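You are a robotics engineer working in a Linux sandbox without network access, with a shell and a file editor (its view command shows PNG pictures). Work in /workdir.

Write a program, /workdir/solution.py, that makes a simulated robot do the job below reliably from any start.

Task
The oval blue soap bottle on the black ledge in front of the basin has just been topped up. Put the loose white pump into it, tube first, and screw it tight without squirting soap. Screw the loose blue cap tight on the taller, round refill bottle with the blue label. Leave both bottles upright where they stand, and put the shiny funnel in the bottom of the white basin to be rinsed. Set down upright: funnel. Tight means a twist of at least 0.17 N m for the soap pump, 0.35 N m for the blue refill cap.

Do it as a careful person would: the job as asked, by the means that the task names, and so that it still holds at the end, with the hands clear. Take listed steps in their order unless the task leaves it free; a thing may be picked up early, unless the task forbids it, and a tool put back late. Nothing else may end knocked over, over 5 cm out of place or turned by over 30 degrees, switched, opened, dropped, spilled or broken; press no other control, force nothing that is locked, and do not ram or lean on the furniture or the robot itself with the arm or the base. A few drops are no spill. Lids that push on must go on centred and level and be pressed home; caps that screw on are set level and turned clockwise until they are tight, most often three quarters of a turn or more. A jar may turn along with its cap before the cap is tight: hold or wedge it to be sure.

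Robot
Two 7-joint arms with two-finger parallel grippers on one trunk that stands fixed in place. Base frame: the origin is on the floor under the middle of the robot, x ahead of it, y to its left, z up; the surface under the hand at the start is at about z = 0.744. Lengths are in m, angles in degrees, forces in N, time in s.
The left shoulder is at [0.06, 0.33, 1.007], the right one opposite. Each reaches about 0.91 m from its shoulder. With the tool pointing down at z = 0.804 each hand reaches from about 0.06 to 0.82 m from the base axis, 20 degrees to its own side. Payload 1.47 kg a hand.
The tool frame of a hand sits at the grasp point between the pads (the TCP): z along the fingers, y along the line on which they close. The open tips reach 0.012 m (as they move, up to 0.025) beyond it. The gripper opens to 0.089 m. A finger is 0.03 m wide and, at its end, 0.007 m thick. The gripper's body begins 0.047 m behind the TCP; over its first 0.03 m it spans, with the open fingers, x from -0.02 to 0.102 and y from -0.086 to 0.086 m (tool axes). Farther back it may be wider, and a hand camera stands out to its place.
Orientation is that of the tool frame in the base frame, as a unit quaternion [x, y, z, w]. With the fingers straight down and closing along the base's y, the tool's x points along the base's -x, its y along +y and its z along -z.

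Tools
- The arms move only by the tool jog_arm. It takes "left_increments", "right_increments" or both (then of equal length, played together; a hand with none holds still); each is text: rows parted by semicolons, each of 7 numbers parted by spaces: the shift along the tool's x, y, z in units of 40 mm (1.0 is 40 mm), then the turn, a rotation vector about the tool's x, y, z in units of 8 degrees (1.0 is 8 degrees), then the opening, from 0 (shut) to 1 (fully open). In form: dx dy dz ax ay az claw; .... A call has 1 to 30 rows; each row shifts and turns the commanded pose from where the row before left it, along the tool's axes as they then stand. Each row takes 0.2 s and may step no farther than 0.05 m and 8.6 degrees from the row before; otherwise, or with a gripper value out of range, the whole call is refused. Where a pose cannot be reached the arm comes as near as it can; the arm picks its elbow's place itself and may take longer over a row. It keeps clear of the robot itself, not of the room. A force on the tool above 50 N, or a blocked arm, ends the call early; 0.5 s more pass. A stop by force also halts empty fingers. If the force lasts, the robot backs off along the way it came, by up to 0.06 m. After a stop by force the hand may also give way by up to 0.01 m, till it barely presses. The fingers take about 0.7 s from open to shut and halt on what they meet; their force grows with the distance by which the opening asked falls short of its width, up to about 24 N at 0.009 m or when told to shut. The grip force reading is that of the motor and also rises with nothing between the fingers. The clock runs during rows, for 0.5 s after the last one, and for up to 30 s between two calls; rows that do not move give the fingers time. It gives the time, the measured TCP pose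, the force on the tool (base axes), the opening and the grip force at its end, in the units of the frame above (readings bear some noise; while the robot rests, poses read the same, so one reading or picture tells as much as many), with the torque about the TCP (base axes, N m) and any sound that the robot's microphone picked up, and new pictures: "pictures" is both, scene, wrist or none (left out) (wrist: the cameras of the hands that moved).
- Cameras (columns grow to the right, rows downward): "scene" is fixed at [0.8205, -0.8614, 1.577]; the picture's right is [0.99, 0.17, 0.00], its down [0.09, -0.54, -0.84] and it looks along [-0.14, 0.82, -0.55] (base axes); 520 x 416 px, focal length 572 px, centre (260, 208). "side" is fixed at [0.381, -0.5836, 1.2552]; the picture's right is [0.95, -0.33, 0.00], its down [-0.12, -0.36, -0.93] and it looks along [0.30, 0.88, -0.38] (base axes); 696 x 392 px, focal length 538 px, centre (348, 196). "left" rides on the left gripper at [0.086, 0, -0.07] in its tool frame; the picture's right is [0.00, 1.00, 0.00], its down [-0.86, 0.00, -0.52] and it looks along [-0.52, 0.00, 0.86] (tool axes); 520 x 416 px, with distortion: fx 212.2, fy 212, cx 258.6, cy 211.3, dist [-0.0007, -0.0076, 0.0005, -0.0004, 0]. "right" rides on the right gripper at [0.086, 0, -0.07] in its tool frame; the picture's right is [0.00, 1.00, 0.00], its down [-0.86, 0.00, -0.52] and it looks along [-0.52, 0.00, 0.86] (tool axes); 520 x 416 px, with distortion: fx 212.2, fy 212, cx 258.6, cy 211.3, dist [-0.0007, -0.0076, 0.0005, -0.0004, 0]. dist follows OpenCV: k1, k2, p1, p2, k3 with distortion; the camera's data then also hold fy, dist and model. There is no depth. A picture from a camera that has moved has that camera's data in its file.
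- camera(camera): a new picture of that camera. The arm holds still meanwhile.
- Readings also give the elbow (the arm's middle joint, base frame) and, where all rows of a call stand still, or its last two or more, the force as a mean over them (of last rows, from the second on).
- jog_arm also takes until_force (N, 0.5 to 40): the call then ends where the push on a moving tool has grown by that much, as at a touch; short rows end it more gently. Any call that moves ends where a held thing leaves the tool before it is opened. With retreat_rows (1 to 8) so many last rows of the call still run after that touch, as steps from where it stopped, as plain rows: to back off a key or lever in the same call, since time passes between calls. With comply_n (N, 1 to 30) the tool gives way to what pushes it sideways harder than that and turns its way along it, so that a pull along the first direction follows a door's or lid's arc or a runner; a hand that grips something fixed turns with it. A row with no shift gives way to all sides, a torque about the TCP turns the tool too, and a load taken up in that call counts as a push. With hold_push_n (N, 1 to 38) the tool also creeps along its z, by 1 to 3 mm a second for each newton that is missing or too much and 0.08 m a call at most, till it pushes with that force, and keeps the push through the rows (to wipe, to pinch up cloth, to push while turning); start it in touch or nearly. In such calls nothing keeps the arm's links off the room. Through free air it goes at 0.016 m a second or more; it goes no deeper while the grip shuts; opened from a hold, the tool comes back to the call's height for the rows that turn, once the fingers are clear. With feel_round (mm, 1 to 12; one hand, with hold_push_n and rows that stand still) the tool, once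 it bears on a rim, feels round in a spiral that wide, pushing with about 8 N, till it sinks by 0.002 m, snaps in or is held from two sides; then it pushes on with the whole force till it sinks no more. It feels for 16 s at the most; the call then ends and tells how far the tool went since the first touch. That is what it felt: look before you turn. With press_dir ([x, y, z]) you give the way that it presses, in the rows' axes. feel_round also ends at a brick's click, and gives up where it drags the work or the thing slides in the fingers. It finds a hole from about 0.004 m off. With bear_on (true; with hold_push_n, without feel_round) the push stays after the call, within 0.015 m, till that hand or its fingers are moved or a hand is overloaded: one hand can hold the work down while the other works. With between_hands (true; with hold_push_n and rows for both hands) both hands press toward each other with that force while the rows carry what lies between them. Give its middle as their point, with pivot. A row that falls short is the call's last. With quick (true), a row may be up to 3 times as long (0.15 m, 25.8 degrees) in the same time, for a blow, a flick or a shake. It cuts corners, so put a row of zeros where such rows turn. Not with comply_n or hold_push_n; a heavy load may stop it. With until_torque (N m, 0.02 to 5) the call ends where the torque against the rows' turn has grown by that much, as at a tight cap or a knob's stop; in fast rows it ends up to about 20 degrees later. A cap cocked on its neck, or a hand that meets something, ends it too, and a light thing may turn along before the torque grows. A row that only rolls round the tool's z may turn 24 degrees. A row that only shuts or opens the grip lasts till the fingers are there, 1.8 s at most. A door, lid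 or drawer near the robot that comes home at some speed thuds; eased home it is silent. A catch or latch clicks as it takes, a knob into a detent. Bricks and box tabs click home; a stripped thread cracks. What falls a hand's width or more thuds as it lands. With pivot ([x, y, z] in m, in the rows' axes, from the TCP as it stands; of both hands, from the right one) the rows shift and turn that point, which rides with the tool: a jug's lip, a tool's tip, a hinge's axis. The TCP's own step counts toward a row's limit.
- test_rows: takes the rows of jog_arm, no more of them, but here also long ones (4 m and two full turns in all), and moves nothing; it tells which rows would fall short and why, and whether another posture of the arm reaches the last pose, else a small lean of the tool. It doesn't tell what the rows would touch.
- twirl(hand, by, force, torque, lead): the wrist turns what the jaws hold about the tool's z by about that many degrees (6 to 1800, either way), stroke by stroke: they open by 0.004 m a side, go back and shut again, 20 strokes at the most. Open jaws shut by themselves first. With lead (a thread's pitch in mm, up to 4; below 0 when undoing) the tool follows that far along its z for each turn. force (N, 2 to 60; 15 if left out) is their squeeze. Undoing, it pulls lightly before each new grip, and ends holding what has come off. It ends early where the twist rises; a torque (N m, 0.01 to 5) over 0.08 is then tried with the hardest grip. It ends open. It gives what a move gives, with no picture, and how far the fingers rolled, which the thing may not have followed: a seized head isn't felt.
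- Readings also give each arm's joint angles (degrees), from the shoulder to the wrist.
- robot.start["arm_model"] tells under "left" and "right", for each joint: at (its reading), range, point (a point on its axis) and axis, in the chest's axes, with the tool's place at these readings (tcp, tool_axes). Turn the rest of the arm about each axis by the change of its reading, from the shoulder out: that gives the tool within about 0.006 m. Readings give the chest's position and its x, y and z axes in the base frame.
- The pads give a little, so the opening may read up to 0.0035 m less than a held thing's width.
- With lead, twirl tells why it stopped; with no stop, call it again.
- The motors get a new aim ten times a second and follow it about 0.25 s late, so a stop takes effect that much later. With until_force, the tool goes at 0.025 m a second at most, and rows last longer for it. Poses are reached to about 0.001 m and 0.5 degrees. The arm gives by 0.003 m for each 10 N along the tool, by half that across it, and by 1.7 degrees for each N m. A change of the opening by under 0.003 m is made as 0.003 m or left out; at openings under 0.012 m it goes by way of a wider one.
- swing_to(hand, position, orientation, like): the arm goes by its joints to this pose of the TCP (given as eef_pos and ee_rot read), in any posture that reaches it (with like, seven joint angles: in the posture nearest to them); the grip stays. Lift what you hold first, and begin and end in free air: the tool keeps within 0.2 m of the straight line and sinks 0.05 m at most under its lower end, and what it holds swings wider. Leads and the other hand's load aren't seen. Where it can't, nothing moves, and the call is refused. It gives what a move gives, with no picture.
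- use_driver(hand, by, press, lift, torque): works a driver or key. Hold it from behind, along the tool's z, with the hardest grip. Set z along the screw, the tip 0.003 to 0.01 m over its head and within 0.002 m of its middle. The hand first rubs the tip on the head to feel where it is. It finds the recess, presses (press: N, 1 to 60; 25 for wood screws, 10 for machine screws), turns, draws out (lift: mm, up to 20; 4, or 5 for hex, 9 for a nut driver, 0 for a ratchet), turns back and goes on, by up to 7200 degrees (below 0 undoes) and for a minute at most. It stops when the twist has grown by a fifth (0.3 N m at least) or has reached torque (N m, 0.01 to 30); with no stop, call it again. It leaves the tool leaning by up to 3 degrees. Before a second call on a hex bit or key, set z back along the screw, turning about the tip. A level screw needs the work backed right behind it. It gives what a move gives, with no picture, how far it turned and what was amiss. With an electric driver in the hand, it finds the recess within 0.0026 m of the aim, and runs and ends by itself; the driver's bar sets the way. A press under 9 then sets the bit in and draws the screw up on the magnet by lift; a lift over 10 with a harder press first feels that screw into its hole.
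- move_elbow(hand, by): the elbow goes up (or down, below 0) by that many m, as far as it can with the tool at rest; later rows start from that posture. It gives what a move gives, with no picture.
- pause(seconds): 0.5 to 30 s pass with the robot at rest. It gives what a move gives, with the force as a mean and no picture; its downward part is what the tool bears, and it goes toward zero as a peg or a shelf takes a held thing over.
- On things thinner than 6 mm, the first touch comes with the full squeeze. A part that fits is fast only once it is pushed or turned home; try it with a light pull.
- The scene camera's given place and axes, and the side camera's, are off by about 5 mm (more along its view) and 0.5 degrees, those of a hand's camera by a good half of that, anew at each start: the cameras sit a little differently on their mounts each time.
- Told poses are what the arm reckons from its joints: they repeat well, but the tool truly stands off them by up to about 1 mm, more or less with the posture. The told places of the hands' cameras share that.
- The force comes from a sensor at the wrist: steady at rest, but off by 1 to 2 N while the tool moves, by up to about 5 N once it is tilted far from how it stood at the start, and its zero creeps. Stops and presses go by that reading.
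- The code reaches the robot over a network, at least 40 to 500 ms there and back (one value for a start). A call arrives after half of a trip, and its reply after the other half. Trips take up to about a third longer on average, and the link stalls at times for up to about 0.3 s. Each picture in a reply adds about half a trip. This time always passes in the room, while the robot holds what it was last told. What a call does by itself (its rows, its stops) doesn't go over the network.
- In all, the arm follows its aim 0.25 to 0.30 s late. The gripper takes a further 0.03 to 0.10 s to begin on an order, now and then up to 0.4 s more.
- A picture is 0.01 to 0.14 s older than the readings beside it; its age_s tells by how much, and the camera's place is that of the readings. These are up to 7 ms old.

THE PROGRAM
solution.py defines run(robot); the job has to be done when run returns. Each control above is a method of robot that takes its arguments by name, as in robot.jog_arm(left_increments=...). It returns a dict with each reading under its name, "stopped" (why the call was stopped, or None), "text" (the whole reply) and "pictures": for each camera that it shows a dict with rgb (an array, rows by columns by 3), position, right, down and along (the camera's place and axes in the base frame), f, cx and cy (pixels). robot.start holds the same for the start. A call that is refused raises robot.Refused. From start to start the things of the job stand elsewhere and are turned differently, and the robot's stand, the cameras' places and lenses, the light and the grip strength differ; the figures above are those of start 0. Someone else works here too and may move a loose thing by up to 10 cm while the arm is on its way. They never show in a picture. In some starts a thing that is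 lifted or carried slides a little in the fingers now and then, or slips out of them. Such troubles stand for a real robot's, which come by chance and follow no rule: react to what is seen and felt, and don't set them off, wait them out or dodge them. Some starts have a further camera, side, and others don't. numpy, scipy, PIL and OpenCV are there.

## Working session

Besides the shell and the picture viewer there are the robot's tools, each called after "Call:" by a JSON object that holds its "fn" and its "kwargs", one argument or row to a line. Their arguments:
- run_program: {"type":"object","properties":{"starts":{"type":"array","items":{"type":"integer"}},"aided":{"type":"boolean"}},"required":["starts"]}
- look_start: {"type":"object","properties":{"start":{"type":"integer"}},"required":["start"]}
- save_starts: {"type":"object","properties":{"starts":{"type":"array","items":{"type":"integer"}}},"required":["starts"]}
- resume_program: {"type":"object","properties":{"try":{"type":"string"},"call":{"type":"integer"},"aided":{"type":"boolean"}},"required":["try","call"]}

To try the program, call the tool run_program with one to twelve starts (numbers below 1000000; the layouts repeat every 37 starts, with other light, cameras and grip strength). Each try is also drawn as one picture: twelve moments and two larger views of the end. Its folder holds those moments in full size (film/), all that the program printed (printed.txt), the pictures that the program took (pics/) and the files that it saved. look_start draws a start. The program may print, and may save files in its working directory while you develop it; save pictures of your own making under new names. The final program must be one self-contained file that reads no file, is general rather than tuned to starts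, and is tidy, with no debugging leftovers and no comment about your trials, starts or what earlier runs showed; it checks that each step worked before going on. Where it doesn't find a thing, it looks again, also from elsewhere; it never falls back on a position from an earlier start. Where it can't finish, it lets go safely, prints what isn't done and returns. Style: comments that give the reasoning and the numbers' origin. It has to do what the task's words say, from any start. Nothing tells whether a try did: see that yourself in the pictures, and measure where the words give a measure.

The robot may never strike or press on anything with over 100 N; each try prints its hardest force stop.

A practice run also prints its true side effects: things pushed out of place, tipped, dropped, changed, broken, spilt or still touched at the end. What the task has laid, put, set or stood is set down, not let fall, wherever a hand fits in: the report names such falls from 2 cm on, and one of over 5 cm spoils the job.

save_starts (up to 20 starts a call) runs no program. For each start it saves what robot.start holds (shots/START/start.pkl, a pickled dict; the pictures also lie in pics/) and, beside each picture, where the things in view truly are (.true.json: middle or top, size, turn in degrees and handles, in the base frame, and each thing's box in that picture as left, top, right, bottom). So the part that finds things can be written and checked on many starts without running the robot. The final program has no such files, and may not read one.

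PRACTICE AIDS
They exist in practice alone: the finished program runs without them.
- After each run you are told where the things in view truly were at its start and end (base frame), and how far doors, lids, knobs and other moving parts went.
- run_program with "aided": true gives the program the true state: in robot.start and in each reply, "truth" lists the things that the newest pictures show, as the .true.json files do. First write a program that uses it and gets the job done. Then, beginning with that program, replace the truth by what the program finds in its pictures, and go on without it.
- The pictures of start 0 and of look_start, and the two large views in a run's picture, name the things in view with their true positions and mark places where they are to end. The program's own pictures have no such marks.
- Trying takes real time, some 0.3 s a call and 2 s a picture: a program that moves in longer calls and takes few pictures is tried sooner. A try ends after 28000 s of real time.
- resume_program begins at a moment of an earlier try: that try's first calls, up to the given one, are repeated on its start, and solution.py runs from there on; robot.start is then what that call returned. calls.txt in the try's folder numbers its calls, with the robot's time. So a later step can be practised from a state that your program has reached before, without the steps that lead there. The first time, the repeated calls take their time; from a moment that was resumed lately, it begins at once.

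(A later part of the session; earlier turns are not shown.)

```bash
cd /workdir; cat dev/parts/30_rig.py dev/parts/35_view.py
```

```text
POSTURE_RANGE = np.radians([(-110, -60, -110, 0, -150, -80, -175), (110, 100, 110, 160, 150, 130, 175)])
TRAVEL_COST = np.array([1, 1, 1, 1, 0.7, 0.7, 0.2])
LEAST_GAP = 0.003
REST = {"left": np.radians([-42, -38, 30, 100, 15, 108, 0]), "right": np.radians([5, -30, 0, 110, 0, 100, 0])}


class Rig:
    """The robot with what it knows of its surroundings."""

    def __init__(self, robot):
        self.robot = robot
        self.reading = robot.start
        self.arms = {hand: Arm(robot.start, hand) for hand in OTHER}
        self.claw = {hand: 1.0 for hand in OTHER}
        self.held = {hand: None for hand in OTHER}
        self.mount = {}
        self.room = None
        self.things = {}
        self.way_back = None
        self.turned = {top: 0 for top in BOTTLE}
        self.random = np.random.default_rng(0)

    def tool(self, hand):
        return pose(self.reading[hand + "_eef_pos"], Rotation.from_quat(self.reading[hand + "_ee_rot"]).as_matrix())

    def joints(self, hand):
        return np.radians(self.reading[hand + "_joint angles"])

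    def opening(self, hand):
        return self.reading[hand + "_gripper_width"]

    def twist(self, hand, centre):
        """The torque on the hand about the upright through `centre`."""
        lever = self.tool(hand)[:3, 3] - centre
        return self.reading[hand + "_wrist_torque"][2] + np.cross(lever, self.reading[hand + "_contact_force"])[2]

    def call(self, control, **arguments):
        self.reading = getattr(self.robot, control)(**arguments)
        for hand, held in self.held.items():
            if held and self.claw[hand] == 0 and self.opening(hand) < 0.5 * WIDTH[held[0]]:
                self.things[held[0]], self.held[hand] = self.holding(hand), None
                if not self.on_bottle(held[0]):
                    del self.things[held[0]]
                raise Unfinished("the %s slipped out of the fingers" % held[0])
        return self.reading["stopped"]

    def holding(self, hand):
        return self.tool(hand) @ self.held[hand][1]

    def where(self):
        """The poses of the known things, those in the hands included."""
        return {**self.things, **{held[0]: self.holding(hand) for hand, held in self.held.items() if held}}

    def axis(self, bottle, z):
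        return np.r_[self.things[bottle][:2, 3], z]

    def on_bottle(self, top):
        """Whether the pump or the cap is on its bottle, or so placed that it would sink onto it."""
        if top not in self.things or BOTTLE.get(top) not in self.things:
            return False
        off = self.where()[top][:3, 3] - self.axis(BOTTLE[top], SEAT_Z[top])
        return np.linalg.norm(off[:2]) < 0.012 and abs(off[2]) < (0.1 if top == "pump" else 0.02)

    def carried(self, hand, opening=None, held=None):
        balls = hand_balls(self.opening(hand) if opening is None else opening)
        held = held or self.held[hand]
        return np.r_[balls, balls_of(*held)] if held else balls

    def gaps(self, hand, centres, radii, ignore):
        other = OTHER[hand]
        near, sizes = self.arms[other].balls(self.joints(other)[None], self.carried(other))
        in_hand = [held[0] for held in self.held.values() if held]
        near = np.vstack([np.c_[near[0], sizes]] + [balls_of(name, T) for name, T in self.things.items()
                                                    if name not in ignore and name not in in_hand])
        gaps = (cdist(centres.reshape(-1, 3), near[:, :3]) - near[:, 3]).min(1).reshape(len(centres), -1) - radii
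        return np.minimum(gaps, room_clearance(self.room, centres, radii, FIXTURES if self.things else FIXTURES + CLUTTER))

    def clearance(self, hand, Q, carried, ignore=()):
        centres, radii = self.arms[hand].balls(Q, carried)
        own = np.linalg.norm(centres[:, 14:, None] - centres[:, None, :9], axis=3) - radii[14:, None] - radii[:9]
        return np.minimum(self.gaps(hand, centres, radii, ignore).min(1), own.min((1, 2)) - 0.054)

    def rate(self, hand, Q, poses, carried, ignore=()):
        """Follows the poses from each posture as jog_arm does; gives the last postures and the least margins."""
        arm = self.arms[hand]
        margin = np.full(len(Q), 0.02)
        Q = Q.copy()
        for T in [poses[0]] + [T for A, B in zip(poses, poses[1:]) for T in between(A, B, 0.025, 15)]:
            live = margin > -0.01
            if not live.any():
                break
            Q[live], ease = arm.solve(Q[live], T, 4)
            spare = np.degrees(np.minimum(Q[live] - arm.low, arm.high - Q[live]).min(1)) - 3
            bent = np.degrees(Q[live, 3]) - 27
            margin[live] = np.min([margin[live], self.clearance(hand, Q[live], carried, ignore),
                                   spare / 500, bent / 1000, (ease - 0.03) / 2], 0)
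        return Q, margin

    def postures(self, hand, T, n=60):
        arm = self.arms[hand]
        seeds = np.r_[self.joints(hand)[None], self.random.uniform(*POSTURE_RANGE, (n, 7))]
        Q, ease = arm.solve(seeds, T, 30)
        return Q[(ease > 0) & np.all((POSTURE_RANGE[0] <= Q) & (Q <= POSTURE_RANGE[1]), 1)]

    def choose(self, hand, options, carried, ignore=()):
        """Of options (penalty, poses), the one and the posture with the best margin: (margin, index, posture)."""
        bounds = []
        for penalty, poses in options:
            centres = np.array([place(T, carried[:, :3]) for T in poses])
            bounds.append(min(0.02, self.gaps(hand, centres, carried[:, 3], ignore).min()))
        best = (-np.inf, -1, None, None)
        for index in sorted(range(len(options)), key=lambda i: options[i][0] - bounds[i]):
            penalty, poses = options[index]
            if bounds[index] < LEAST_GAP or bounds[index] - penalty < best[0] + 0.004:
                continue
            Q = self.postures(hand, poses[0])
            if len(Q):
                margin = self.rate(hand, Q, poses, carried, ignore)[1]
                travel = np.linalg.norm((Q - self.joints(hand)) * TRAVEL_COST, axis=1)
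                score = margin - penalty - 0.002 * travel - (margin < LEAST_GAP)
                i = np.argmax(score)
                if score[i] > best[0]:
                    best = (score[i], margin[i], index, Q[i])
        return best[1:]

    def route(self, hand, goal, margin):
        arm, carried, start = self.arms[hand], self.carried(hand), self.joints(hand)
        ends = np.array([start, goal])
        least = np.minimum(self.clearance(hand, ends, carried), 0.02) - 0.003
        lowest = arm.forward(ends)[0][:, 2].min() - 0.02

        def free(a, b):
            Q = np.linspace(a, b, 2 + int(np.abs(b - a).sum() / 0.05))
            need = np.minimum((least + 0.05 * np.linalg.norm(Q[:, None] - ends, axis=2)).min(1), margin)
            return arm.forward(Q)[0][:, 2].min() > lowest and all((self.clearance(hand, Q[k::4], carried) > need[k::4]).all() for k in range(min(4, len(Q))))

        if free(start, goal):
            return [goal]
        trees = [[[start]], [[goal]]]
        for attempt in range(400):
            mine, theirs = trees[attempt % 2], trees[1 - attempt % 2]
            aim = np.clip(start + self.random.uniform() * (goal - start) + self.random.normal(0, 0.15 + attempt / 300, 7),
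                          arm.low + 0.1, arm.high - 0.1)
            branch = min(mine, key=lambda way: np.linalg.norm(way[-1] - aim))
            new = branch[-1] + (aim - branch[-1]) * min(1, 0.7 / np.linalg.norm(aim - branch[-1]))
            if not free(branch[-1], new):
                continue
            mine.append(branch + [new])
            link = min(theirs, key=lambda way: np.linalg.norm(way[-1] - new))
            if free(new, link[-1]):
                way = (mine[-1] + link[::-1])[::-1 if attempt % 2 else 1]
                short, i = [], 0
                while i < len(way) - 1:
                    i = next(j for j in range(len(way) - 1, i, -1) if j == i + 1 or free(way[i], way[j]))
                    short.append(way[i])
                return short
        return None

    def swing(self, hand, goal):
        for margin in (0.02, 0.015, 0.01, 0.007):
            way = self.route(hand, goal, margin) or []
            hops = [q for a, b in zip([self.joints(hand)] + way, way)
                    for q in np.linspace(a, b, 2 + int(np.abs(b - a)[:6].max() / 0.8))[1:]]
            if hops and all(self.hop(hand, q) for q in hops):
                return True
        return False

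    def hop(self, hand, q):
        tcp, R = self.arms[hand].forward(q[None])[:2]
        try:
            stopped = self.call("swing_to", hand=hand, position=list(tcp[0]), like=list(np.degrees(q)),
                                orientation=list(Rotation.from_matrix(R[0]).as_quat()))
        except self.robot.Refused:
            poses = [self.tool(hand), pose(tcp[0], R[0])]
            if self.rate(hand, self.joints(hand)[None], poses, self.carried(hand))[1][0] < 0.005:
                return False
            stopped = self.jog(hand, poses[1:])
        if stopped:
            raise Unfinished(stopped)
        return np.abs(self.joints(hand) - q).max() < 0.25

    def jog(self, hand, poses, opening=None, step=0.03, degrees=8, rest=0, **options):
        if opening is not None:
            self.claw[hand] = opening / OPEN
        path = [self.tool(hand)]
        for T in poses:
            path += between(path[-1], T, step, degrees)
        path = path[1:] + [path[-1]] * rest
        while path:
            A, rows = self.tool(hand), []
            while path and len(rows) < 29:
                for B in between(A, path.pop(0), 0.045, 8.5):
                    D = np.linalg.inv(A) @ B
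                    spin = Rotation.from_matrix(D[:3, :3]).as_rotvec(degrees=True)
                    rows.append(" ".join("%.5f" % v for v in [*D[:3, 3] / 0.04, *spin / 8, self.claw[hand]]))
                    A = B
            stopped = self.call("jog_arm", **{hand + "_increments": "; ".join(rows)}, **options)
            if stopped:
                return stopped
        return None

    def move(self, hand, poses, opening=None, **options):
        stopped = self.jog(hand, poses, opening, **options)
        if stopped:
            raise Unfinished("the %s arm was %s" % (hand, stopped))

    def settle(self, hand, T):
        for attempt in range(3):
            self.move(hand, [T], step=0.015)
            if np.linalg.norm(self.tool(hand)[:3, 3] - T[:3, 3]) < 0.0007:
                return

    def grip(self, hand, opening):
        self.move(hand, [], opening, rest=1)
        return self.opening(hand)

    def go(self, hand, options, opening=None, ignore=()):
        """Brings the hand to the first pose of the best option, in a posture fit for the rest; gives its poses."""
        carried = self.carried(hand, opening)
        if opening is not None and opening < self.opening(hand) - 0.002:
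            self.grip(hand, opening)
        for attempt in range(5):
            margin, index, q = self.choose(hand, options, carried, ignore)
            if margin < LEAST_GAP:
                continue
            poses, now = options[index][1], self.carried(hand)
            start, goal = self.tool(hand), poses[0]
            need = min(0.015, self.clearance(hand, np.array([self.joints(hand), q]), now).min() - 0.003)
            top = max(start[2, 3], goal[2, 3], 0.98)
            for vias in ([], [backed(start, 0.04), backed(goal, 0.04)], [shifted(T, (top - T[2, 3]) * UP) for T in (start, goal)]):
                Q, on_the_way = self.rate(hand, self.joints(hand)[None], [start] + vias + [goal], now)
                if on_the_way[0] > need and self.rate(hand, Q, poses, carried, ignore)[1][0] > 0.7 * margin:
                    self.move(hand, vias + [goal])
                    break
            else:
                if not self.swing(hand, q):
                    continue
            self.move(hand, [goal], opening)
            if self.rate(hand, self.joints(hand)[None], poses, carried, ignore)[1][0] > 0.5 * margin:
                return poses
        raise Unfinished("the %s arm finds no free way" % hand)

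    def way_up(self, hand, height, ignore=()):
        balls, poses = self.carried(hand), [self.tool(hand)]
        nudges = np.array([(x, y, a) for x in (0, -1, 1) for y in (0, -1, 1) for a in (0, -1, 1)])
        while poses[-1][2, 3] < poses[0][2, 3] + height:
            rise = 0.003 if len(poses) < 4 else 0.01
            tries = [shifted(about(poses[-1][:3, 3], 1.5 * a) @ poses[-1], [0.003 * x, 0.003 * y, rise]) for x, y, a in nudges]
            gaps = self.gaps(hand, np.array([place(T, balls[:, :3]) for T in tries]), balls[:, 3], ignore)
            cost = np.sum(np.maximum(0, 0.012 - gaps) ** 3, 1) + 3e-8 * np.abs(nudges).sum(1)
            poses.append(tries[np.argmin(cost)])
        return poses

    def picture(self, camera):
        return self.robot.camera(camera=camera)["pictures"][camera]


class View:
    """A picture, the camera that took it, and what hides the things from that camera."""

    def __init__(self, picture, camera=None):
        axes = Rotation.from_matrix(np.column_stack([picture[k] for k in ("right", "down", "along")])).as_matrix()
        self.camera = pose(picture["position"], axes) if camera is None else camera
        self.focal = np.array([picture["f"], picture.get("fy", picture["f"])])
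        self.centre = np.array([picture["cx"], picture["cy"]]) - 0.5
        self.lens = picture.get("dist", np.zeros(5))
        rgb = np.asarray(picture["rgb"], np.float32)
        root = np.sqrt((rgb + 3) / (np.percentile(rgb, 95, axis=(0, 1)).astype(np.float32) + 3))
        looks = np.dstack([root.mean(2), root[..., 2] - root[..., 0]])
        self.looks = {reach: cv2.GaussianBlur(looks, (0, 0), 0.6 * reach) for reach in (1, 2, 3, 4, 8)}
        self.cover = np.full(rgb.shape[:2], 9, np.float32)
        self.cover[:3] = self.cover[-3:] = self.cover[:, :3] = self.cover[:, -3:] = 0

    def project(self, P):
        """Pixels and depths; what is behind the camera or far off its axis gets a depth of 99."""
        C = (P - self.camera[:3, 3]) @ self.camera[:3, :3]
        depth = np.maximum(C[..., 2], 0.01)
        x, y = np.clip(C[..., 0] / depth, -2.5, 2.5), np.clip(C[..., 1] / depth, -2.5, 2.5)
        k1, k2, p1, p2, k3 = self.lens
        r = np.minimum(x * x + y * y, 3)
        bulge = 1 + r * (k1 + r * (k2 + r * k3))
        u = x * bulge + 2 * p1 * x * y + p2 * (r + 2 * x * x)
        v = y * bulge + 2 * p2 * x * y + p1 * (r + 2 * y * y)
        return (np.stack([u, v], -1) * self.focal + self.centre).astype(np.float32), np.where(C[..., 2] > 0.01, depth, 99)

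    def without(self, parts):
        """This view with convex parts entered into its map of the nearest thing at each pixel."""
        view = copy.copy(self)
        for part in parts:
            pixels, depth = self.project(part)
            if np.median(depth) < 9:
                layer = np.full_like(view.cover, 9)
                hull = cv2.convexHull(np.rint(pixels).astype(np.int32))
                cv2.fillConvexPoly(layer, hull, float(np.median(depth)))
                cv2.polylines(layer, [hull], True, float(np.median(depth)), 4)
                view.cover = np.minimum(view.cover, layer)
        return view

    def outline(self, shape, T, spacing):
        """Samples of the outline of a shape at T: points in its own frame, outward normals in the picture, looks."""
        hulls, samples = [], []
        for points, look in shape:
            pixels = self.project(place(T, points))[0]
            order = cv2.convexHull(pixels, returnPoints=False)[:, 0]
            order = np.r_[order, order[0]]
            sides = np.diff(pixels[order], axis=0)
            way = np.r_[0, np.cumsum(np.linalg.norm(sides, axis=1))]
            marks = np.arange(spacing / 2, way[-1], spacing)
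            along = sides[np.searchsorted(way, marks) - 1]
            hulls.append(pixels[order])
            samples.append(np.column_stack([*(np.interp(marks, way, c) for c in np.c_[points, pixels][order].T),
                                            along[:, ::-1] * (1, -1) / np.linalg.norm(along, axis=1, keepdims=True),
                                            np.tile(look, (len(marks), 1))]))
        kept = [row for i, rows in enumerate(samples) for row in rows
                if np.ptp(shape[i][0][:, 2]) == 0 or all(cv2.pointPolygonTest(hull, tuple(row[3:5] + row[5:7]), False) < 0
                                                         for j, hull in enumerate(hulls) if j != i)]
        kept = np.reshape(kept, (-1, 11))
        return kept[:, :3], kept[:, 5:7].astype(np.float32), kept[:, 7:].astype(np.float32)

    def support(self, outline, poses, reach):
        """For each pose and sample: how well an edge shows there (-1 to 1); not a number where it is out of sight."""
        points, normals, look = outline
        if not len(points):
            return np.zeros((len(poses), 0))
        pixels, depth = self.project(points @ poses[:, :3, :3].transpose(0, 2, 1) + poses[:, None, :3, 3])
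        inner, outer = (cv2.remap(self.looks[reach], pixels + side * reach * normals, None, cv2.INTER_LINEAR) for side in (-1, 1))
        light, blue = np.moveaxis(inner - outer, 2, 0)
        tint = blue * np.minimum(inner, outer)[..., 0] ** 3
        edge = look[:, 0] * light + look[:, 1] * blue + look[:, 2] * np.abs(light) + np.maximum(0, look[:, 3] * tint)
        return np.where(cv2.remap(self.cover, pixels, None, cv2.INTER_NEAREST) > depth, edge / (np.abs(edge) + 0.1), np.nan)


def moved(T, steps, frame):
    """T shifted (m) and turned (radians) by each row of steps, along and about the axes of `frame`."""
    D = np.tile(np.eye(4), (len(steps), 1, 1))
    D[:, :3, :3], D[:, :3, 3] = Rotation.from_rotvec(steps[:, 3:]).as_matrix(), steps[:, :3]
    return frame @ D @ np.linalg.inv(frame) @ T


def supports(views, outlines, poses, reach):
    return np.hstack([view.support(outline, poses, reach) for view, outline in zip(views, outlines)])


def fit(shape, start, spread, views, frame=None, reaches=(4, 2, 1)):
    """The pose near `start` whose outline the views show best, and the support of the samples in sight."""
    frame = pose(start[:3, 3]) if frame is None else frame
    spread = np.array(spread, float) * np.repeat([0.001, math.pi / 180], 3)
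    random = np.random.default_rng(0)
    T, best, scatter = start, np.zeros(6), np.eye(6)
    for reach in reaches:
        outlines = [view.outline(shape, T, 1 + reach) for view in views]
        for _ in range(7 if reach == 1 else 3):
            tries = best + random.normal(size=(160, 6)) @ np.linalg.cholesky(scatter).T * (spread > 0)
            edges = supports(views, outlines, moved(start, tries * spread, frame), reach)
            elite = tries[np.argsort(0.25 * np.sum(tries ** 2, 1) - np.nansum(edges - 0.2, 1))[:20]]
            scatter = 0.25 * scatter + 0.75 * (elite - best).T @ (elite - best) / len(elite) + 1e-6 * np.eye(6)
            best = elite.mean(0)
        T = moved(start, best[None] * spread, frame)[0]
    edges = supports(views, [view.outline(shape, T, 1 + reach) for view in views], T[None], reach)
    return T, edges[np.isfinite(edges)]


def scan(shape, anchors, half, step, views, reach):
    """Tries the shape on a level grid round each anchor; gives each anchor's best pose, the best ones first."""
    line = np.arange(-half, half + step / 2, step)
    shifts = np.array([pose([x, y, 0]) - np.eye(4) for x in line for y in line])
    found = []
    for T in anchors:
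        edges = supports(views, [view.outline(shape, T, 1 + reach) for view in views], T + shifts, reach)
        score = np.nansum(edges - 0.2, 1)
        found.append((score.max(), T + shifts[score.argmax()]))
    return [T for _, T in sorted(found, key=lambda entry: -entry[0])]
```

```bash
cd /workdir; cat dev/parts/40_sight.py
```

```text
SPHERE = rings([(1000 * math.sin(a), 1000 * math.cos(a)) for a in np.radians(range(-75, 76, 30))], 12)
CELLS = ([(x, y, LEDGE_Z) for x in (-0.275, -0.215, -0.155) for y in np.arange(-0.47, 0.26, 0.06)]
         + [(x, y, LEDGE_Z) for x in (-0.455, -0.395, -0.335, -0.095, -0.035) for y in (-0.41, -0.35, -0.29)]
         + [(x, y, BASIN_Z) for x in (-0.09, -0.03, 0.03, 0.09) for y in np.arange(-0.15, 0.16, 0.06)])
LYING = [pose([0, 0, 0.0145], turn(UP, yaw) @ turn([0, 1, 0], 90) @ turn(UP, spin))
         for yaw in range(0, 360, 10) for spin in (76, -76)]
STANCES = {"pump": LYING, "soap": [pose([0, 0, 0], turn(UP, yaw)) for yaw in range(0, 180, 15)]}
CORES = {"pump": [(0.0145 * (SPHERE + UP), BRIGHT)]}
CLEARLY = {"soap": 0.32, "refill": 0.44, "pump": 0.5, "cap": 0.5, "funnel": 0.47}
STILL_THERE = {"soap": 0.22, "refill": 0.22, "pump": 0.45, "cap": 0.42, "funnel": 0.35}
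SLIDES = {"pump": (3, 0.5, 4, 4, 3, 0.5), "cap": (3.5, 0.5, 4, 0.5, 3, 0.5), "funnel": (3.5, 0.5, 4, 0.5, 1, 0.5)}


def shows(edges, least):
    return len(edges) >= 25 and edges.mean() > least


def look(rig, hand):
    """The view of a hand's camera, less the grippers and the other arm."""
    other = OTHER[hand]
    grippers = [place(rig.tool(side), part) for side in OTHER for parts in finger_shape(rig.opening(side)) for part in parts]
    balls = hand_balls(rig.opening(other))
    centres, radii = rig.arms[other].balls(rig.joints(other)[None], balls[balls[:, 2] < -0.06])
    return View(rig.picture(hand), rig.tool(hand) @ rig.mount[hand]).without(
        grippers + [c + r * SPHERE for c, r in zip(centres[0], radii)])


def calibrate(rig, hand):
    """Finds the camera's true place on the hand from the dark fingers in front of the white basin."""
    T, (blades, joints) = rig.tool(hand), finger_shape(rig.opening(hand))
    view = View(rig.picture(hand)).without([place(T, part) for part in joints])
    view.cover = np.where(view.cover < 9, 0, view.cover)
    seen, edges = fit([(part, DARK) for part in blades], T, (2.5, 2.5, 4, 0.3, 0.3, 0.3), [view], view.camera, (8, 4, 2, 1, 1))
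    rig.mount[hand] = np.linalg.inv(seen if shows(edges, 0.5) else T) @ view.camera
    return shows(edges, 0.5)


def apart(rig, name, views):
    """The views less all known things but this one."""
    parts = [place(T, points) for other, T in rig.where().items() if other != name for points, _ in SHAPES[other]]
    return [view.without(parts) for view in views]


def find_basin(rig, views):
    """Places the room by the basin's outline; tells whether it showed."""
    if rig.room is None:
        grid = [pose([x, y, 0]) for x in np.arange(0.55, 1.2, 0.1) for y in np.arange(-0.2, 0.6, 0.1)]
        room, edges = fit(BASIN, scan(BASIN, grid, 0.05, 0.01, views, 4)[0], (8, 8, 0, 0, 0, 1), views, reaches=(8, 4))
    else:
        room, edges = fit(BASIN, rig.room, (10, 10, 0, 0, 0, 1), views, reaches=(8, 4, 2, 1))
    if shows(edges, 0.3):
        rig.room = room
    return shows(edges, 0.3)


def free_spot(rig, name, T):
    balls = balls_of(name, T)
    others = [balls_of(other, P) for other, P in rig.where().items() if other != name]
    room = room_clearance(rig.room, balls[:, :3], np.minimum(balls[:, 3], balls[:, 2] - LEDGE_Z)).min()
    return room > -0.015 and all((cdist(balls[:, :3], near[:, :3]) - balls[:, 3:] - near[:, 3]).min() > -0.01 for near in others)


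def find(rig, name, views):
    """Searches the ledge, the counter and the basin for a thing."""
    views, shape, found = apart(rig, name, views), SHAPES[name], []
    for spot in scan(CORES.get(name, shape), [rig.room @ pose(cell) for cell in CELLS], 0.03, 0.004, views, 3)[:8]:
        T = scan(shape, [spot @ stance for stance in STANCES.get(name, [np.eye(4)])], 0.008, 0.002, views, 2)[0]
        T, edges = fit(shape, T, (4, 4, 0, 0, 0, 12 * (name in STANCES)), views)
        if shows(edges, CLEARLY[name]) and free_spot(rig, name, T):
            found.append((np.sum(edges - 0.2), T))
    if found:
        rig.things[name] = max(found, key=lambda entry: entry[0])[1]


def confirm(rig, name, views):
    """Refines the place of a thing that stands or lies about where it was; forgets it if it is seen to be gone."""
    views, shape = apart(rig, name, views), SHAPES[name]
    T = scan(shape, [rig.things[name]], 0.01, 0.002, views, 3)[0]
    T, edges = fit(shape, T, (3, 3, 0, 0, 0, 3 * (name == "pump")), views)
    if shows(edges, STILL_THERE[name]):
        rig.things[name] = T
    elif shows(edges, -1):
        del rig.things[name]
        raise Unfinished("the %s is not where it was" % name)


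def check_held(rig, hand, views):
    """Measures how the held thing sits in the fingers now."""
    name, start, T = rig.held[hand][0], rig.holding(hand), rig.tool(hand)
    pads = pose(place(start, GRIP_Z[name] * UP), T[:3, :3])
    seen, edges = fit(SHAPES[name], start, SLIDES[name], apart(rig, name, views), pads, (8, 4, 2, 1)[name == "funnel":])
    if shows(edges, 0.25):
        rig.held[hand] = (name, np.linalg.inv(T) @ seen)


def check_top(rig, top, views):
    """Measures the top on its bottle, and in the first view the nozzle's direction; forgets it if it is not there."""
    known = rig.things[top]
    level = pose(rig.axis(BOTTLE[top], min(known[2, 3], SEAT_Z[top] + 0.004)), turn(UP, azimuth(known[:3, 0])))
    T, edges = fit(COLLAR if top == "pump" else SHAPES[top], level, (2, 2, 4, 4, 4, 0), views, reaches=(8, 4, 2, 1))
    if not shows(edges, 0.3):
        del rig.things[top]
        raise Unfinished("the %s is not on its bottle" % top)
    if T[2, 3] < SEAT_Z[top] + 0.003:
        T = pose(T[:3, 3], level[:3, :3])

    def score(degrees):
        P = T @ about(np.zeros(3), degrees)
        return np.nansum(views[0].support(views[0].outline(COLLAR + HEAD, P, 2), P[None], 1) - 0.5) + 3 * (abs(degrees) <= 10)

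    rig.things[top] = T @ about(np.zeros(3), max(range(-180, 180, 5), key=score)) if top == "pump" else T
```

```bash
cd /workdir; cat dev/parts/50_steps.py dev/parts/60_run.py
```

```text
TIGHT = {"pump": 0.17, "cap": 0.35}
PITCH = 0.003
RISE = {"pump": 0.06, "cap": 0.03}
FACINGS = range(-180, 180, 15)
TUBE_TIP = np.array([-0.006, 0, -0.1095])


def retire(rig, hand):
    """Takes an empty hand up out of the things and back to its own side."""
    if rig.tool(hand)[2, 3] < 0.95:
        rig.move(hand, rig.way_up(hand, 0.96 - rig.tool(hand)[2, 3]))
    if np.abs(rig.joints(hand) - REST[hand]).max() > 0.25:
        rig.swing(hand, REST[hand])


def park(rig):
    for hand in sorted(OTHER, key=lambda hand: -rig.clearance(hand, REST[hand][None], rig.carried(hand))[0]):
        retire(rig, hand)


def face_basin(rig, hand):
    """Calibrates the hand's camera against the basin; gives its view of the basin."""
    for y in (0, -0.05, 0.05):
        options = [(abs(facing) * 1e-4, [rig.room @ pose([0, y, BASIN_Z] - 0.23 * R @ unit([-0.086, 0, 0.07]), R)])
                   for facing in range(-45, 46, 15) for lean in (80, 65, 50) for R in [tool_axes(facing, lean)]]
        rig.go(hand, options, 0.05)
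        if calibrate(rig, hand):
            break
    return look(rig, hand)


def overview(rig, hand, y):
    """The view of the ledge from above its front edge."""
    retire(rig, OTHER[hand])
    rig.go(hand, [(abs(facing) * 1e-4 + 0.1 * up, [rig.room @ pose([-0.36, y, 1.02 + up], tool_axes(facing, 40))])
                  for facing in (0, -20, 20, -40, 40) for up in (0, 0.05)])
    return look(rig, hand)


def locate(rig, names):
    """Searches, from one pair of places after the other, until these things are known."""
    for left, right in ((0.06, -0.13), (0.14, -0.03), (-0.05, -0.28)):
        if all(name in rig.things for name in names):
            return
        park(rig)
        views = [overview(rig, "left", left), overview(rig, "right", right)]
        for name in ("soap", "refill", "funnel", "pump", "cap"):
            if name not in rig.things:
                find(rig, name, views)
    for name in names:
        if name not in rig.things:
            raise Unfinished("the %s is nowhere to be seen" % name)


def survey(rig):
    """Finds the basin, which places the whole room, and calibrates the hands' cameras."""
    if rig.room is None and not find_basin(rig, [View(picture) for picture in rig.robot.start["pictures"].values()]):
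        for hand in OTHER:
            rig.move(hand, [pose(rig.tool(hand)[:3, 3], turn([0, 1, 0], -20) @ rig.tool(hand)[:3, :3])])
        if not find_basin(rig, [View(rig.picture(camera)) for camera in rig.robot.start["pictures"]]):
            raise Unfinished("the basin is nowhere to be seen")
    views = []
    for hand in OTHER:
        park(rig)
        views.append(face_basin(rig, hand))
    if not find_basin(rig, views):
        raise Unfinished("the basin is not where it seemed to be")


def collar_grips(P):
    """Ways to pinch the lying pump's collar: (penalty, tool pose)."""
    x = unit(P[:3, 2] * [1, 1, 0])
    grips = []
    for roll in (0, 10, -10, 15, -15, 20, -20, 25, -25):
        for lean in (0, -5, 5, -10, 10):
            R = turn(x, roll) @ tool_axes(azimuth(x), lean)
            corners = np.array([(a, b, 0) for a in (-0.015, 0.015) for b in (-0.025, 0.025)]) @ R.T
            depth = min(0.011, (0.0138 + corners[:, 2].min()) / -R[2, 2])
            if depth > 0.003:
                grips.append((1.2 * (0.011 - depth), pose(P[:3, 3] + 0.005 * x + (depth - tip_reach(0.032)) * R[:, 2], R)))
    return grips


def side_grip(foot, facing, lean, width):
    """A pinch on something round and upright, with the fingers' lowest corner level with `foot`."""
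    R = tool_axes(facing, lean)
    return pose(foot + 0.015 * (lean - 45) / 45 * heading(facing) + R @ [0.015, 0, -tip_reach(width)], R)


def round_grips(rig, hand, name, goals, use, ignore=()):
    """Ways to pinch a round thing, as a function of its pose; each lean is rated by the room it leaves at the goals."""
    def grips(foot, lean):
        return [side_grip(foot + GRIP_Z[name] * UP, facing, lean, WIDTH[name]) for facing in FACINGS]

    room = {lean: rig.choose(hand, [(0, use(G)) for goal in goals for G in grips(goal, lean)],
                             hand_balls(WIDTH[name] + 0.012), ignore)[0] for lean in (0, 20, 35, 50, 60, 70)}
    return lambda T: [(0.02 - room[lean] + lean * 1e-4, G) for lean in room if room[lean] > 0.006 for G in grips(T[:3, 3], lean)]


def pinch(rig, hand, name):
    """Shuts the fingers; if they meet a round thing's width, notes it as held, centred and squared by the flat pads."""
    if abs(rig.grip(hand, 0) - WIDTH[name]) > 0.003:
        return False
    D = np.linalg.inv(rig.tool(hand)) @ rig.things[name]
    square = Rotation.align_vectors([D[:3, 2] * (1, 0, 1)], [D[:3, 2]])[0].as_matrix()
    rig.held[hand] = (name, pose(D[:3, 3] * (1, 0, 1), square @ D[:3, :3]))
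    return True


def release(rig, hand, opening, back):
    if rig.held[hand]:
        rig.things[rig.held[hand][0]] = rig.holding(hand)
    rig.held[hand] = None
    rig.grip(hand, opening)
    if back:
        rig.move(hand, [backed(rig.tool(hand), back)])


def take(rig, hand, name, grips, opening, lift):
    """Picks a thing up, looking at it twice more on the way down in case it has been moved."""
    for attempt in range(4):
        planned = rig.things[name]
        options = [(penalty, [before, G, before, shifted(before, (lift - 0.03) * UP)]) for penalty, G in grips(planned)
                   for before in (backed(G, 0.06), shifted(backed(G, 0.03), 0.05 * UP))]
        before, G = rig.go(hand, options, opening, [name])[:2]
        for approach in (pose(0.3 * before[:3, 3] + 0.7 * G[:3, 3], G[:3, :3]), G):
            confirm(rig, name, [look(rig, hand)])
            change = rig.things[name] @ np.linalg.inv(planned)
            if distance(change @ G, G) > 0.012 or rig.jog(hand, [change @ approach], step=0.005, until_force=5):
                break
        else:
            if pinch(rig, hand, name):
                way = rig.way_up(hand, lift)
                rig.way_back = [T @ rig.held[hand][1] for T in way[::-1]]
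                rig.move(hand, way)
                return
        rig.grip(hand, opening)
        rig.move(hand, [before])
    raise Unfinished("the %s could not be gripped" % name)


def upright(rig, hand, centre, facing=None):
    """The tool pose at which the held thing stands upright with its origin at `centre`."""
    T, R = rig.tool(hand), rig.held[hand][1][:3, :3]
    level = Rotation.align_vectors([UP], [T[:3, :3] @ R[:, 2]])[0].as_matrix() @ T[:3, :3]
    if facing is not None:
        level = turn(UP, facing - 90 - azimuth(level[:, 1])) @ level
    return pose(centre - level @ rig.held[hand][1][:3, 3], level)


def feel_way(rig, hand, T):
    """Moves slowly and stops at a light touch; tells whether there was one."""
    return bool(rig.jog(hand, [T], step=0.004, until_force=3))


def thread_tube(rig, hand):
    """Feeds the held pump's tube into the soap bottle, until the collar is just above the neck."""
    def measure():
        views = [look(rig, hand)]
        check_held(rig, hand, views)
        confirm(rig, "soap", views)
        seen.append(rig.things["soap"][:3, 3])
        rig.things["soap"] = pose(np.median(seen[-5:], 0), rig.things["soap"][:3, :3])

    seen = []
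    above = SEAT_Z["pump"] + 0.1265
    options = [(abs(facing - 10) * 1e-4, [upright(rig, hand, rig.axis("soap", z), facing) for z in (above, SEAT_Z["pump"])])
               for facing in range(-10, 70, 10)]
    rig.go(hand, options, ignore=["soap"])
    for attempt in range(8):
        measure()
        T = upright(rig, hand, rig.axis("soap", above - 0.008))
        T = shifted(T, (rig.axis("soap", 0) - place(T @ rig.held[hand][1], TUBE_TIP)) * [1, 1, 0])
        if distance(T, rig.tool(hand)) > 0.003:
            rig.move(hand, [T], step=0.015)
        elif not feel_way(rig, hand, shifted(T, -0.025 * UP)):
            break
        else:
            rig.move(hand, [shifted(T, 0.008 * UP)], step=0.015)
    else:
        raise Unfinished("the tube does not go into the bottle")
    for z in (0.056, 0.022):
        measure()
        if feel_way(rig, hand, upright(rig, hand, rig.axis("soap", SEAT_Z["pump"] + z))):
            raise Unfinished("the pump catches in the neck")


def seat(rig, hand, top, cameras):
    """Sets the held top level over the neck and lowers it until the thread bears it."""
    def height():
        return rig.holding(hand)[2, 3] - SEAT_Z[top]

    bottle = BOTTLE[top]
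    for spacing in (0.0007, 0.0009, 0.0012):
        for attempt in range(3):
            check_held(rig, hand, [look(rig, camera) for camera in cameras])
            T = upright(rig, hand, rig.axis(bottle, SEAT_Z[top] + 0.015))
            near = distance(T, rig.tool(hand)) < 0.003
            feel_way(rig, hand, T)
            if near:
                break
        for k in range(14):
            aim = shifted(T, spacing * math.sqrt(k) * heading(137.5 * k))
            rig.jog(hand, [aim, shifted(aim, -0.019 * UP)], step=0.0015, until_force=3)
            if height() < 0.006:
                check_held(rig, hand, [look(rig, camera) for camera in cameras])
            if height() < 0.003:
                rig.things[bottle] = pose([*rig.holding(hand)[:2, 3], LEDGE_Z], rig.things[bottle][:3, :3])
                rig.turned[top] = 0
                return
            rig.move(hand, [shifted(rig.tool(hand), (0.015 - height()) * UP)])
    raise Unfinished("the %s does not go over the neck" % top)


def hold(rig, hand, top):
    """Grips this top's bottle from the side, so that it can't turn along."""
    bottle = BOTTLE[top]
    for attempt in range(4):
        planned = rig.things[bottle]
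        if bottle == "soap":
            square = (azimuth(planned[:3, 1]) + 90) % 180 - 90
            ways = [(abs(skew) * 8e-4 + (z - 0.783) * 0.3, square + skew, z) for skew in (0, 5, -5) for z in (0.783, 0.792)]
        else:
            ways = [(abs(facing - 60) * 1e-4, facing, 0.83) for facing in range(0, 100, 15)]
        options = [(penalty + (90 - lean) * 5e-4, [backed(G, 0.065), backed(G, 0.005)]) for penalty, facing, z in ways
                   for lean in (90, 83) for G in [pose(rig.axis(bottle, z), tool_axes(facing, lean))]]
        before, G = rig.go(hand, options, OPEN, [bottle, top] if rig.on_bottle(top) else [bottle])
        confirm(rig, bottle, [look(rig, hand)])
        change = rig.things[bottle] @ np.linalg.inv(planned)
        if distance(change @ G, G) > 0.012:
            continue
        if (not rig.jog(hand, [change @ before, change @ G], step=0.005, until_force=5)
                and abs(rig.grip(hand, 0) - WIDTH[bottle]) < 0.005):
            T = rig.tool(hand)
            rig.things[bottle] = shifted(rig.things[bottle], T[:3, 1] * [1, 1, 0] * (T[:3, 1] @ (T[:3, 3] - rig.axis(bottle, T[2, 3]))))
            return
        release(rig, hand, OPEN, 0.06)
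    raise Unfinished("the %s bottle could not be held" % bottle)


def strokes(G, centre, degrees, rise):
    return [shifted(G, rise * UP), G] + [about(centre, -a) @ G for a in np.linspace(0, degrees, 1 + math.ceil(degrees / 20))[1:]]


def regrip(rig, hand, top):
    """Takes the top that sits on its bottle from above, in a posture that leaves room to turn it."""
    bottle, opening = BOTTLE[top], WIDTH[top] + 0.01
    for attempt in range(4):
        nozzle, centre = rig.things[top][:3, 0], rig.axis(bottle, min(rig.things[top][2, 3], SEAT_Z[top] + 0.008))
        if top == "pump":
            ways = [(azimuth(nozzle) + a, 0) for a in (0, 180)]
        else:
            ways = [(facing, lean) for facing in range(-180, 180, 20) for lean in (0, 20, 35)]
        options = [((180 - degrees) * 5e-5 + lean * 1e-4,
                    strokes(side_grip(centre + GRIP_Z[top] * UP, facing, lean, WIDTH[top]), centre, degrees, RISE[top]))
                   for facing, lean in ways for degrees in (180, 100, 60)]
        before, G = rig.go(hand, options, opening, [top, bottle])[:2]
        check_top(rig, top, [look(rig, hand), look(rig, OTHER[hand])])
        if top == "pump" and abs(rig.things[top][:3, 0] @ G[:3, 1]) > math.sin(math.radians(10)):
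            continue
        shift = rig.things[top][:3, 3] - centre
        if not rig.jog(hand, [shifted(before, shift), shifted(G, shift)], step=0.005, until_force=3) and pinch(rig, hand, top):
            return
        rig.grip(hand, opening)
        rig.move(hand, [shifted(before, shift)])
    raise Unfinished("the %s could not be gripped on its bottle" % top)


def free_turn(rig, hand, centre, opening, ignore):
    """How many degrees the hand can turn clockwise about the upright through `centre`."""
    Q, T, carried = rig.joints(hand)[None], rig.tool(hand), hand_balls(opening)
    for degrees in range(0, 300, 10):
        Q, margin = rig.rate(hand, Q, [about(centre, -degrees - 10) @ T], carried, ignore)
        if margin[0] < LEAST_GAP - 0.001:
            return degrees
    return 300


def stroke(rig, hand, top, centre, limit):
    """Turns the gripped top clockwise by up to `limit` degrees; gives the degrees turned and the twist it bears."""
    start, zero, turned, twists = rig.tool(hand), rig.twist(hand, centre), 0, []
    while turned < limit - 2:
        snug = len(twists) > 0 and (len(twists) < 3 or max(twists[-3:]) > 0.08)
        if not snug:
            twists = []
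        end = min(limit, turned + (3 if snug else 120))
        poses = [shifted(about(centre, -a) @ start, -PITCH * a / 360 * UP) for a in [*np.arange(turned, end, 5)[1:], end]]
        before = azimuth(rig.tool(hand)[:3, 1])
        stopped = rig.jog(hand, poses, rest=2, **({} if snug else {"until_torque": 0.12}))
        turned += (before - azimuth(rig.tool(hand)[:3, 1]) + 90) % 360 - 90
        twist = rig.twist(hand, centre) - zero
        if snug or stopped or twist > 0.1:
            twists.append(twist)
        if len(twists) > 1 and min(twists[-2:]) > 1.35 * TIGHT[top] or len(twists) > 18:
            break
    return turned, np.median(twists[-3:]) if twists else 0.0


def screw(rig, hand, top):
    """Turns the top stroke by stroke until it is tight."""
    opening = WIDTH[top] + 0.01
    for attempt in range(14):
        if not rig.held[hand]:
            regrip(rig, hand, top)
        if rig.holding(hand)[2, 3] > SEAT_Z[top] + 0.003:
            seat(rig, hand, top, list(OTHER))
        centre = rig.holding(hand)[:3, 3]
        turned, twist = stroke(rig, hand, top, centre, free_turn(rig, hand, centre, opening, [top, BOTTLE[top]]))
        rig.turned[top] += turned
        release(rig, hand, opening, 0)
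        rig.move(hand, [shifted(rig.tool(hand), RISE[top] * UP)])
        if twist > 1.15 * TIGHT[top]:
            if rig.turned[top] < 270:
                raise Unfinished("the %s is cocked on its neck" % top)
            return
    raise Unfinished("the %s does not get tight" % top)


def close_soap(rig):
    locate(rig, ["soap", "pump"])
    retire(rig, "left")
    if not rig.on_bottle("pump"):
        take(rig, "right", "pump", collar_grips, 0.037, 0.14)
        thread_tube(rig, "right")
        seat(rig, "right", "pump", ["right"])
        release(rig, "right", 0.045, 0.06)
    hold(rig, "right", "pump")
    screw(rig, "left", "pump")
    release(rig, "right", OPEN, 0.07)


def close_refill(rig):
    hand, ignore = "left", ["cap", "refill"]
    locate(rig, ignore)
    hold(rig, "right", "cap")
    if not rig.on_bottle("cap"):
        centre = rig.axis("refill", SEAT_Z["cap"])
        take(rig, hand, "cap", round_grips(rig, hand, "cap", [centre], lambda G: strokes(G, centre, 60, 0.04), ignore), 0.045, 0.04)
        rig.go(hand, [((180 - degrees) * 5e-5, strokes(upright(rig, hand, centre, facing), centre, degrees, 0.04))
                      for facing in FACINGS for degrees in (180, 100, 60)], ignore=ignore)
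        feel_way(rig, hand, shifted(rig.tool(hand), -0.02 * UP))
        seat(rig, hand, "cap", list(OTHER))
    screw(rig, hand, "cap")
    release(rig, "right", OPEN, 0.07)


def rinse_funnel(rig):
    hand = "left"
    locate(rig, ["funnel"])
    spots = [place(rig.room, [x, y, BASIN_Z]) for x in (-0.03, 0.01) for y in (0.073, -0.073)]
    take(rig, hand, "funnel", round_grips(rig, hand, "funnel", spots, lambda G: [shifted(G, 0.1 * UP), G, backed(G, 0.05)]), 0.024, 0.15)
    options = [(0, [shifted(G, 0.1 * UP), shifted(G, 0.004 * UP)]) for spot in spots for facing in FACINGS for G in [upright(rig, hand, spot, facing)]]
    G = rig.go(hand, options)[1]
    rig.move(hand, [shifted(G, 0.02 * UP)], step=0.015)
    rig.jog(hand, [shifted(G, -0.018 * UP)], step=0.0015, until_force=2.5)
    check_held(rig, hand, [look(rig, hand)])
    release(rig, hand, 0.04, 0.06)
    rig.things["funnel"] = pose([*rig.things["funnel"][:2, 3], BASIN_Z])
    confirm(rig, "funnel", [look(rig, hand)])


def let_go(rig):
    """Leaves a held top on its bottle, puts anything else back the way it was taken, and frees the bottle last."""
    for hand in sorted(OTHER, key=lambda hand: not rig.held[hand]):
        if rig.held[hand]:
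            name, grip = rig.held[hand]
            if rig.on_bottle(name):
                feel_way(rig, hand, upright(rig, hand, rig.axis(BOTTLE[name], SEAT_Z[name])))
            else:
                way = [T @ np.linalg.inv(grip) for T in rig.way_back]
                rig.move(hand, rig.way_up(hand, 0.02))
                rig.go(hand, [(0, way[:-3])], ignore=["soap", "refill"])
                rig.jog(hand, way + [shifted(way[-1], -0.008 * UP)], step=0.004, until_force=3)
        if rig.claw[hand] == 0:
            release(rig, hand, min(OPEN, max(0.04, rig.opening(hand) + 0.015)), 0.06)


def persist(rig, step):
    """Tries a step up to five times, letting go in between; gives the last trouble, or None once it has worked."""
    troubles = (Unfinished, rig.robot.Refused)
    for attempt in range(5):
        try:
            return step(rig)
        except troubles as trouble:
            why = str(trouble)
        try:
            let_go(rig)
        except troubles:
            pass
    return why


def run(robot):
    rig = Rig(robot)
    why = persist(rig, survey)
    if why:
        print("Not done: the whole job, since %s." % why)
        return
    for step, aim in ((close_soap, "screwing the pump into the soap bottle"), (close_refill, "capping the refill bottle"),
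                      (rinse_funnel, "putting the funnel into the basin"), (park, "taking the hands away")):
        why = persist(rig, step)
        if why:
            print("Not done: %s, since %s." % (aim, why))
```

```bash
cd /workdir; ls dev runs | head -100; cat dev/exp.sh dev/live.py dev/summ.py; cat dev/parts/9* 2>/dev/null; cat dev/devtail.py 2>/dev/null
```

```text
dev:
cam.py
data.py
devtail.py
errs.py
events.sh
exp.sh
lib0.py
live.py
logs.py
mont.py
off.py
parts
parts_aided_backup
parts_before_wiring
pecks.py
plan.py
rep.py
run_aided.py
short.sh
stubs.py
summ.py
vis.py

runs:
002_start4
003_start4
004_start4
005_start4
006_start4
007_start4
008_start4
009_start4
010_start4
011_start4
012_start4
013_start4
014_start4
015_start4
016_start4
017_start4
018_start4
019_start4
020_start4
021_start4
022_start4
023_start0
023_start1
023_start16
024_start16
024_start19
024_start2
024_start3
024_start5
024_start6
024_start7
024_start8
025_start10
025_start11
025_start12
025_start13
025_start14
025_start15
025_start17
025_start18
025_start37
025_start38
025_start39
025_start9
026_start2
026_start9
027_start2
027_start3
027_start5
027_start9
028_start37
028_start38
028_start41
028_start43
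028_start44
028_start45
028_start47
028_start48
028_start49
028_start50
028_start51
028_start52
#!/bin/bash
# dev build: parts + logging tail (+ optional experiment file)
cd /workdir; cat dev/parts/[0-8]*.py dev/devtail.py "$@" > solution.py; python3 -m py_compile solution.py
# helpers for logs of runs that used real sight
exec(open('/workdir/dev/vis.py').read())
class Replay:
    class Refused(Exception): pass
    def __init__(s,run): s.start=pickle.load(open('/workdir/shots/%d/start.pkl'%(int(run.split('start')[1].split('_')[0])%37%20),'rb'))
_L={}
def entries(run):
    if run not in _L: _L.clear(); _L[run]={e['n']:e for e in log(run)}
    return _L[run]
def rig_at(run,n):
    e=entries(run)[n]; r=Rig(Replay(run)); r.reading=e['read']; r.room=e['room']; r.mount=e['mounts']; r.things=dict(e['things']); r.held=dict(e['held']); r.claw=dict(e['claw']); r.picture=lambda c:e['pic']; return r
def look_at(run,n): return look(rig_at(run,n),entries(run)[n]['cam'])
def next_things(run,n):
    L=entries(run); k=[m for m in L if m>n]; return L[min(k)] if k else L[n]
import sys,re,numpy as np,glob
def num(s): return [float(x) for x in re.findall(r'-?\d+\.?\d*',s)]
for d in sorted(sys.argv[1:]):
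    L=open(d+'/log.txt').read().split('\n'); out=[]; sec=''; pecks=0; odd=[]; fmax=0; 
    for l in L:
        if l.startswith('=='):
            if sec.startswith('seat'): out.append('%s:%d'%(sec.split()[2],pecks))
            sec=l[3:]; pecks=0
        elif l.startswith('stroke'): a=num(l); out.append('%d/%.2f'%(a[1],a[2]) if a[2] else '%d'%a[1])
        elif l.startswith(('!!','Not done')): odd.append(l[:110])
        elif l.startswith('#') and ' F ' in l:
            if 'stopped in row' in l and 'until_force' in l:
                if sec.startswith('seat'): pecks+=1
                elif "2.5}" not in l: odd.append(l.split()[0]+' touch in '+sec.split()[0])
            F=np.linalg.norm(num(re.search(r' F (\[.*?\])',l).group(1))); fmax=max(fmax,F)
            m=re.search(r'leant|sound|thud|blocked|crack|short',l)
            if m: odd.append(l.split()[0]+' '+l[max(0,m.start()-30):m.end()+50])
        elif 'refused' in l: odd.append(l[:70])
        elif l.startswith('   '):
            w=l.split(); m=re.search(r'ERR (\[.*?\])',l); s=re.search(r'(\d\.\d\d)/(\d+)',l)
            if m and np.linalg.norm(num(m.group(1)))>(4.5 if w[1]=='funnel' else 3): odd.append('%s %s err %s %s'%(w[0],w[1],m.group(1),s and s.group(0)))
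            elif s and w[0]!='find' and float(s.group(1))<dict(soap=.3,refill=.3).get(w[1],.42): odd.append('%s %s weak %s'%(w[0],w[1],s.group(0)))
    print(d.split('/')[-1],' '.join(out),'Fmax %.0f'%fmax,L[-2][:7]); 
    for o in odd: print('      ',o)


# ---- dev helpers
import pickle, time, builtins, functools
np.set_printoptions(precision=4, suppress=True, linewidth=200)
LOG = []
_LOGF = open("log.txt", "w")
def print(*a):
    builtins.print(*a, file=_LOGF); _LOGF.flush()
    if str(a[0]).startswith(("!!", "Not done")): builtins.print(" ".join(map(str, a))[:150])
TRUE = {}; FRESH = set(); RIG = []
NAMES=dict(soap='blue soap bottle',refill='soap refill bottle',funnel='funnel',cap='blue refill cap',pump='soap pump')
def note_truth(r):
    if r.get("truth") is not None and r.get("pictures"): FRESH.clear()
    for t in r.get("truth") or []: TRUE[t["name"]] = t; FRESH.add(t["name"])
def true_at(name):
    if NAMES[name] not in FRESH: return None
    t=TRUE[NAMES[name]]; c=np.array(t['centre'])
    if name=='pump': return c-0.0475*unit(TRUE['soap pump head']['axis']) if 'soap pump head' in FRESH else None
    c=c-dict(soap=.061,refill=.086,funnel=.039,cap=.009)[name]*UP
    return c-0.0065*heading(t['yaw']) if name=='funnel' else c
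def err(name, T):
    c=true_at(name)
    return '' if c is None else 'ERR %s tilt %s' % (np.round((T[:3,3]-c)*1000,1), TRUE[NAMES[name]].get('tilt'))
_call = Rig.call
def call(self, control, **a):
    self.n = getattr(self, "n", 0) + 1
    h = a.get("hand") or ("left" if "left_increments" in a else "right")
    try: s = _call(self, control, **a)
    except self.robot.Refused as e: print("#%d refused" % self.n, control, h, str(e)[:200]); raise
    except Unfinished: print("#%d" % self.n, control, h, self.reading["text"][-400:]); raise
    r = self.reading; note_truth(r)
    extra = {k: v for k, v in a.items() if k not in ("hand", "left_increments", "right_increments", "position", "orientation", "like", "pictures", "press_dir")}
    print("#%d %.1f %s %s" % (self.n, r["t"], control, h), extra or "", r[h + "_eef_pos"], "q", [round(v) for v in r[h + "_joint angles"]],
          "dq %.0f" % np.abs(np.array(a["like"]) - r[h + "_joint angles"]).max() if "like" in a else "",
          "F", r[h + "_contact_force"], "M", r[h + "_wrist_torque"], "w", r[h + "_gripper_width"], r[h + "_grip_force"], s or "",
          [l for l in r["text"].split("\n") if not l.startswith(("t:", "left_", "right_", "chest", "left joints", "right joints", "stopped in", "stops so"))] or "")
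    return s
Rig.call = call
def snap(self, cam, tag=""):
    r = self.robot.camera(camera=cam); note_truth(r); self.n = getattr(self, "n", 0) + 1
    LOG.append(dict(n=self.n, tag=tag, cam=cam, pic=r["pictures"][cam], read={k: v for k, v in self.reading.items() if k not in ("pictures", "truth")}, truth=r.get("truth"),
                    things=dict(self.things), room=self.room, held=dict(self.held), mounts=dict(self.mount), claw=dict(self.claw), turned=dict(self.turned), way_back=self.way_back))
    print("#%d snap" % self.n, cam, tag)
    return r["pictures"][cam]
Rig.picture = snap
LAST = []
_shows = shows
def shows(edges, least):
    if least > 0: LAST.append("%.2f/%d" % (edges.mean() if len(edges) else 0, len(edges)))
    return _shows(edges, least)
def traced(f, name_of):
    def g(rig, *a):
        name = name_of(rig, *a); old = rig.where().get(name); LAST.clear()
        try: return f(rig, *a)
        finally:
            T = rig.where().get(name)
            print("   " + f.__name__, name, " ".join(LAST), "" if T is None else "%s az %.0f tilt %.1f" % (T[:3, 3], azimuth(T[:3, 0]), tilt(T)),
                  "" if T is None or old is None else "d %s" % np.round((T - old)[:3, 3] * 1000, 1), "" if T is None else err(name, T), rig.room[:2, 3] if name == 'basin' and rig.room is not None else "")
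    return g
find, confirm, check_top = (traced(f, lambda rig, name, *a: name) for f in (find, confirm, check_top))
check_held = traced(check_held, lambda rig, hand, *a: rig.held[hand][0])
find_basin = traced(find_basin, lambda *a: 'basin'); calibrate = traced(calibrate, lambda rig, hand: hand)
def announced(f):
    def g(rig, *a):
        print("==", f.__name__, *[x for x in a if isinstance(x, str)], "cpu %.0f" % time.process_time())
        try: r = f(rig, *a)
        except (Unfinished, rig.robot.Refused) as e:
            if f.__name__ in ("survey", "close_soap", "close_refill", "rinse_funnel", "let_go"):
                print("!! #%d" % rig.n, f.__name__, e); rig.picture('scene')
            raise
        if f.__name__ == "stroke": print("stroke", r[0], rig.turned[a[1]] + r[0], round(r[1], 2))
        return r
    return g
for _n in "survey close_soap close_refill rinse_funnel let_go take thread_tube seat hold regrip stroke".split(): globals()[_n] = announced(globals()[_n])
_run = run
def run(robot):
    note_truth(robot.start)
    try: _run(robot)
    finally: print('cpu', time.process_time()); pickle.dump(LOG, open("log.pkl", "wb"))
```

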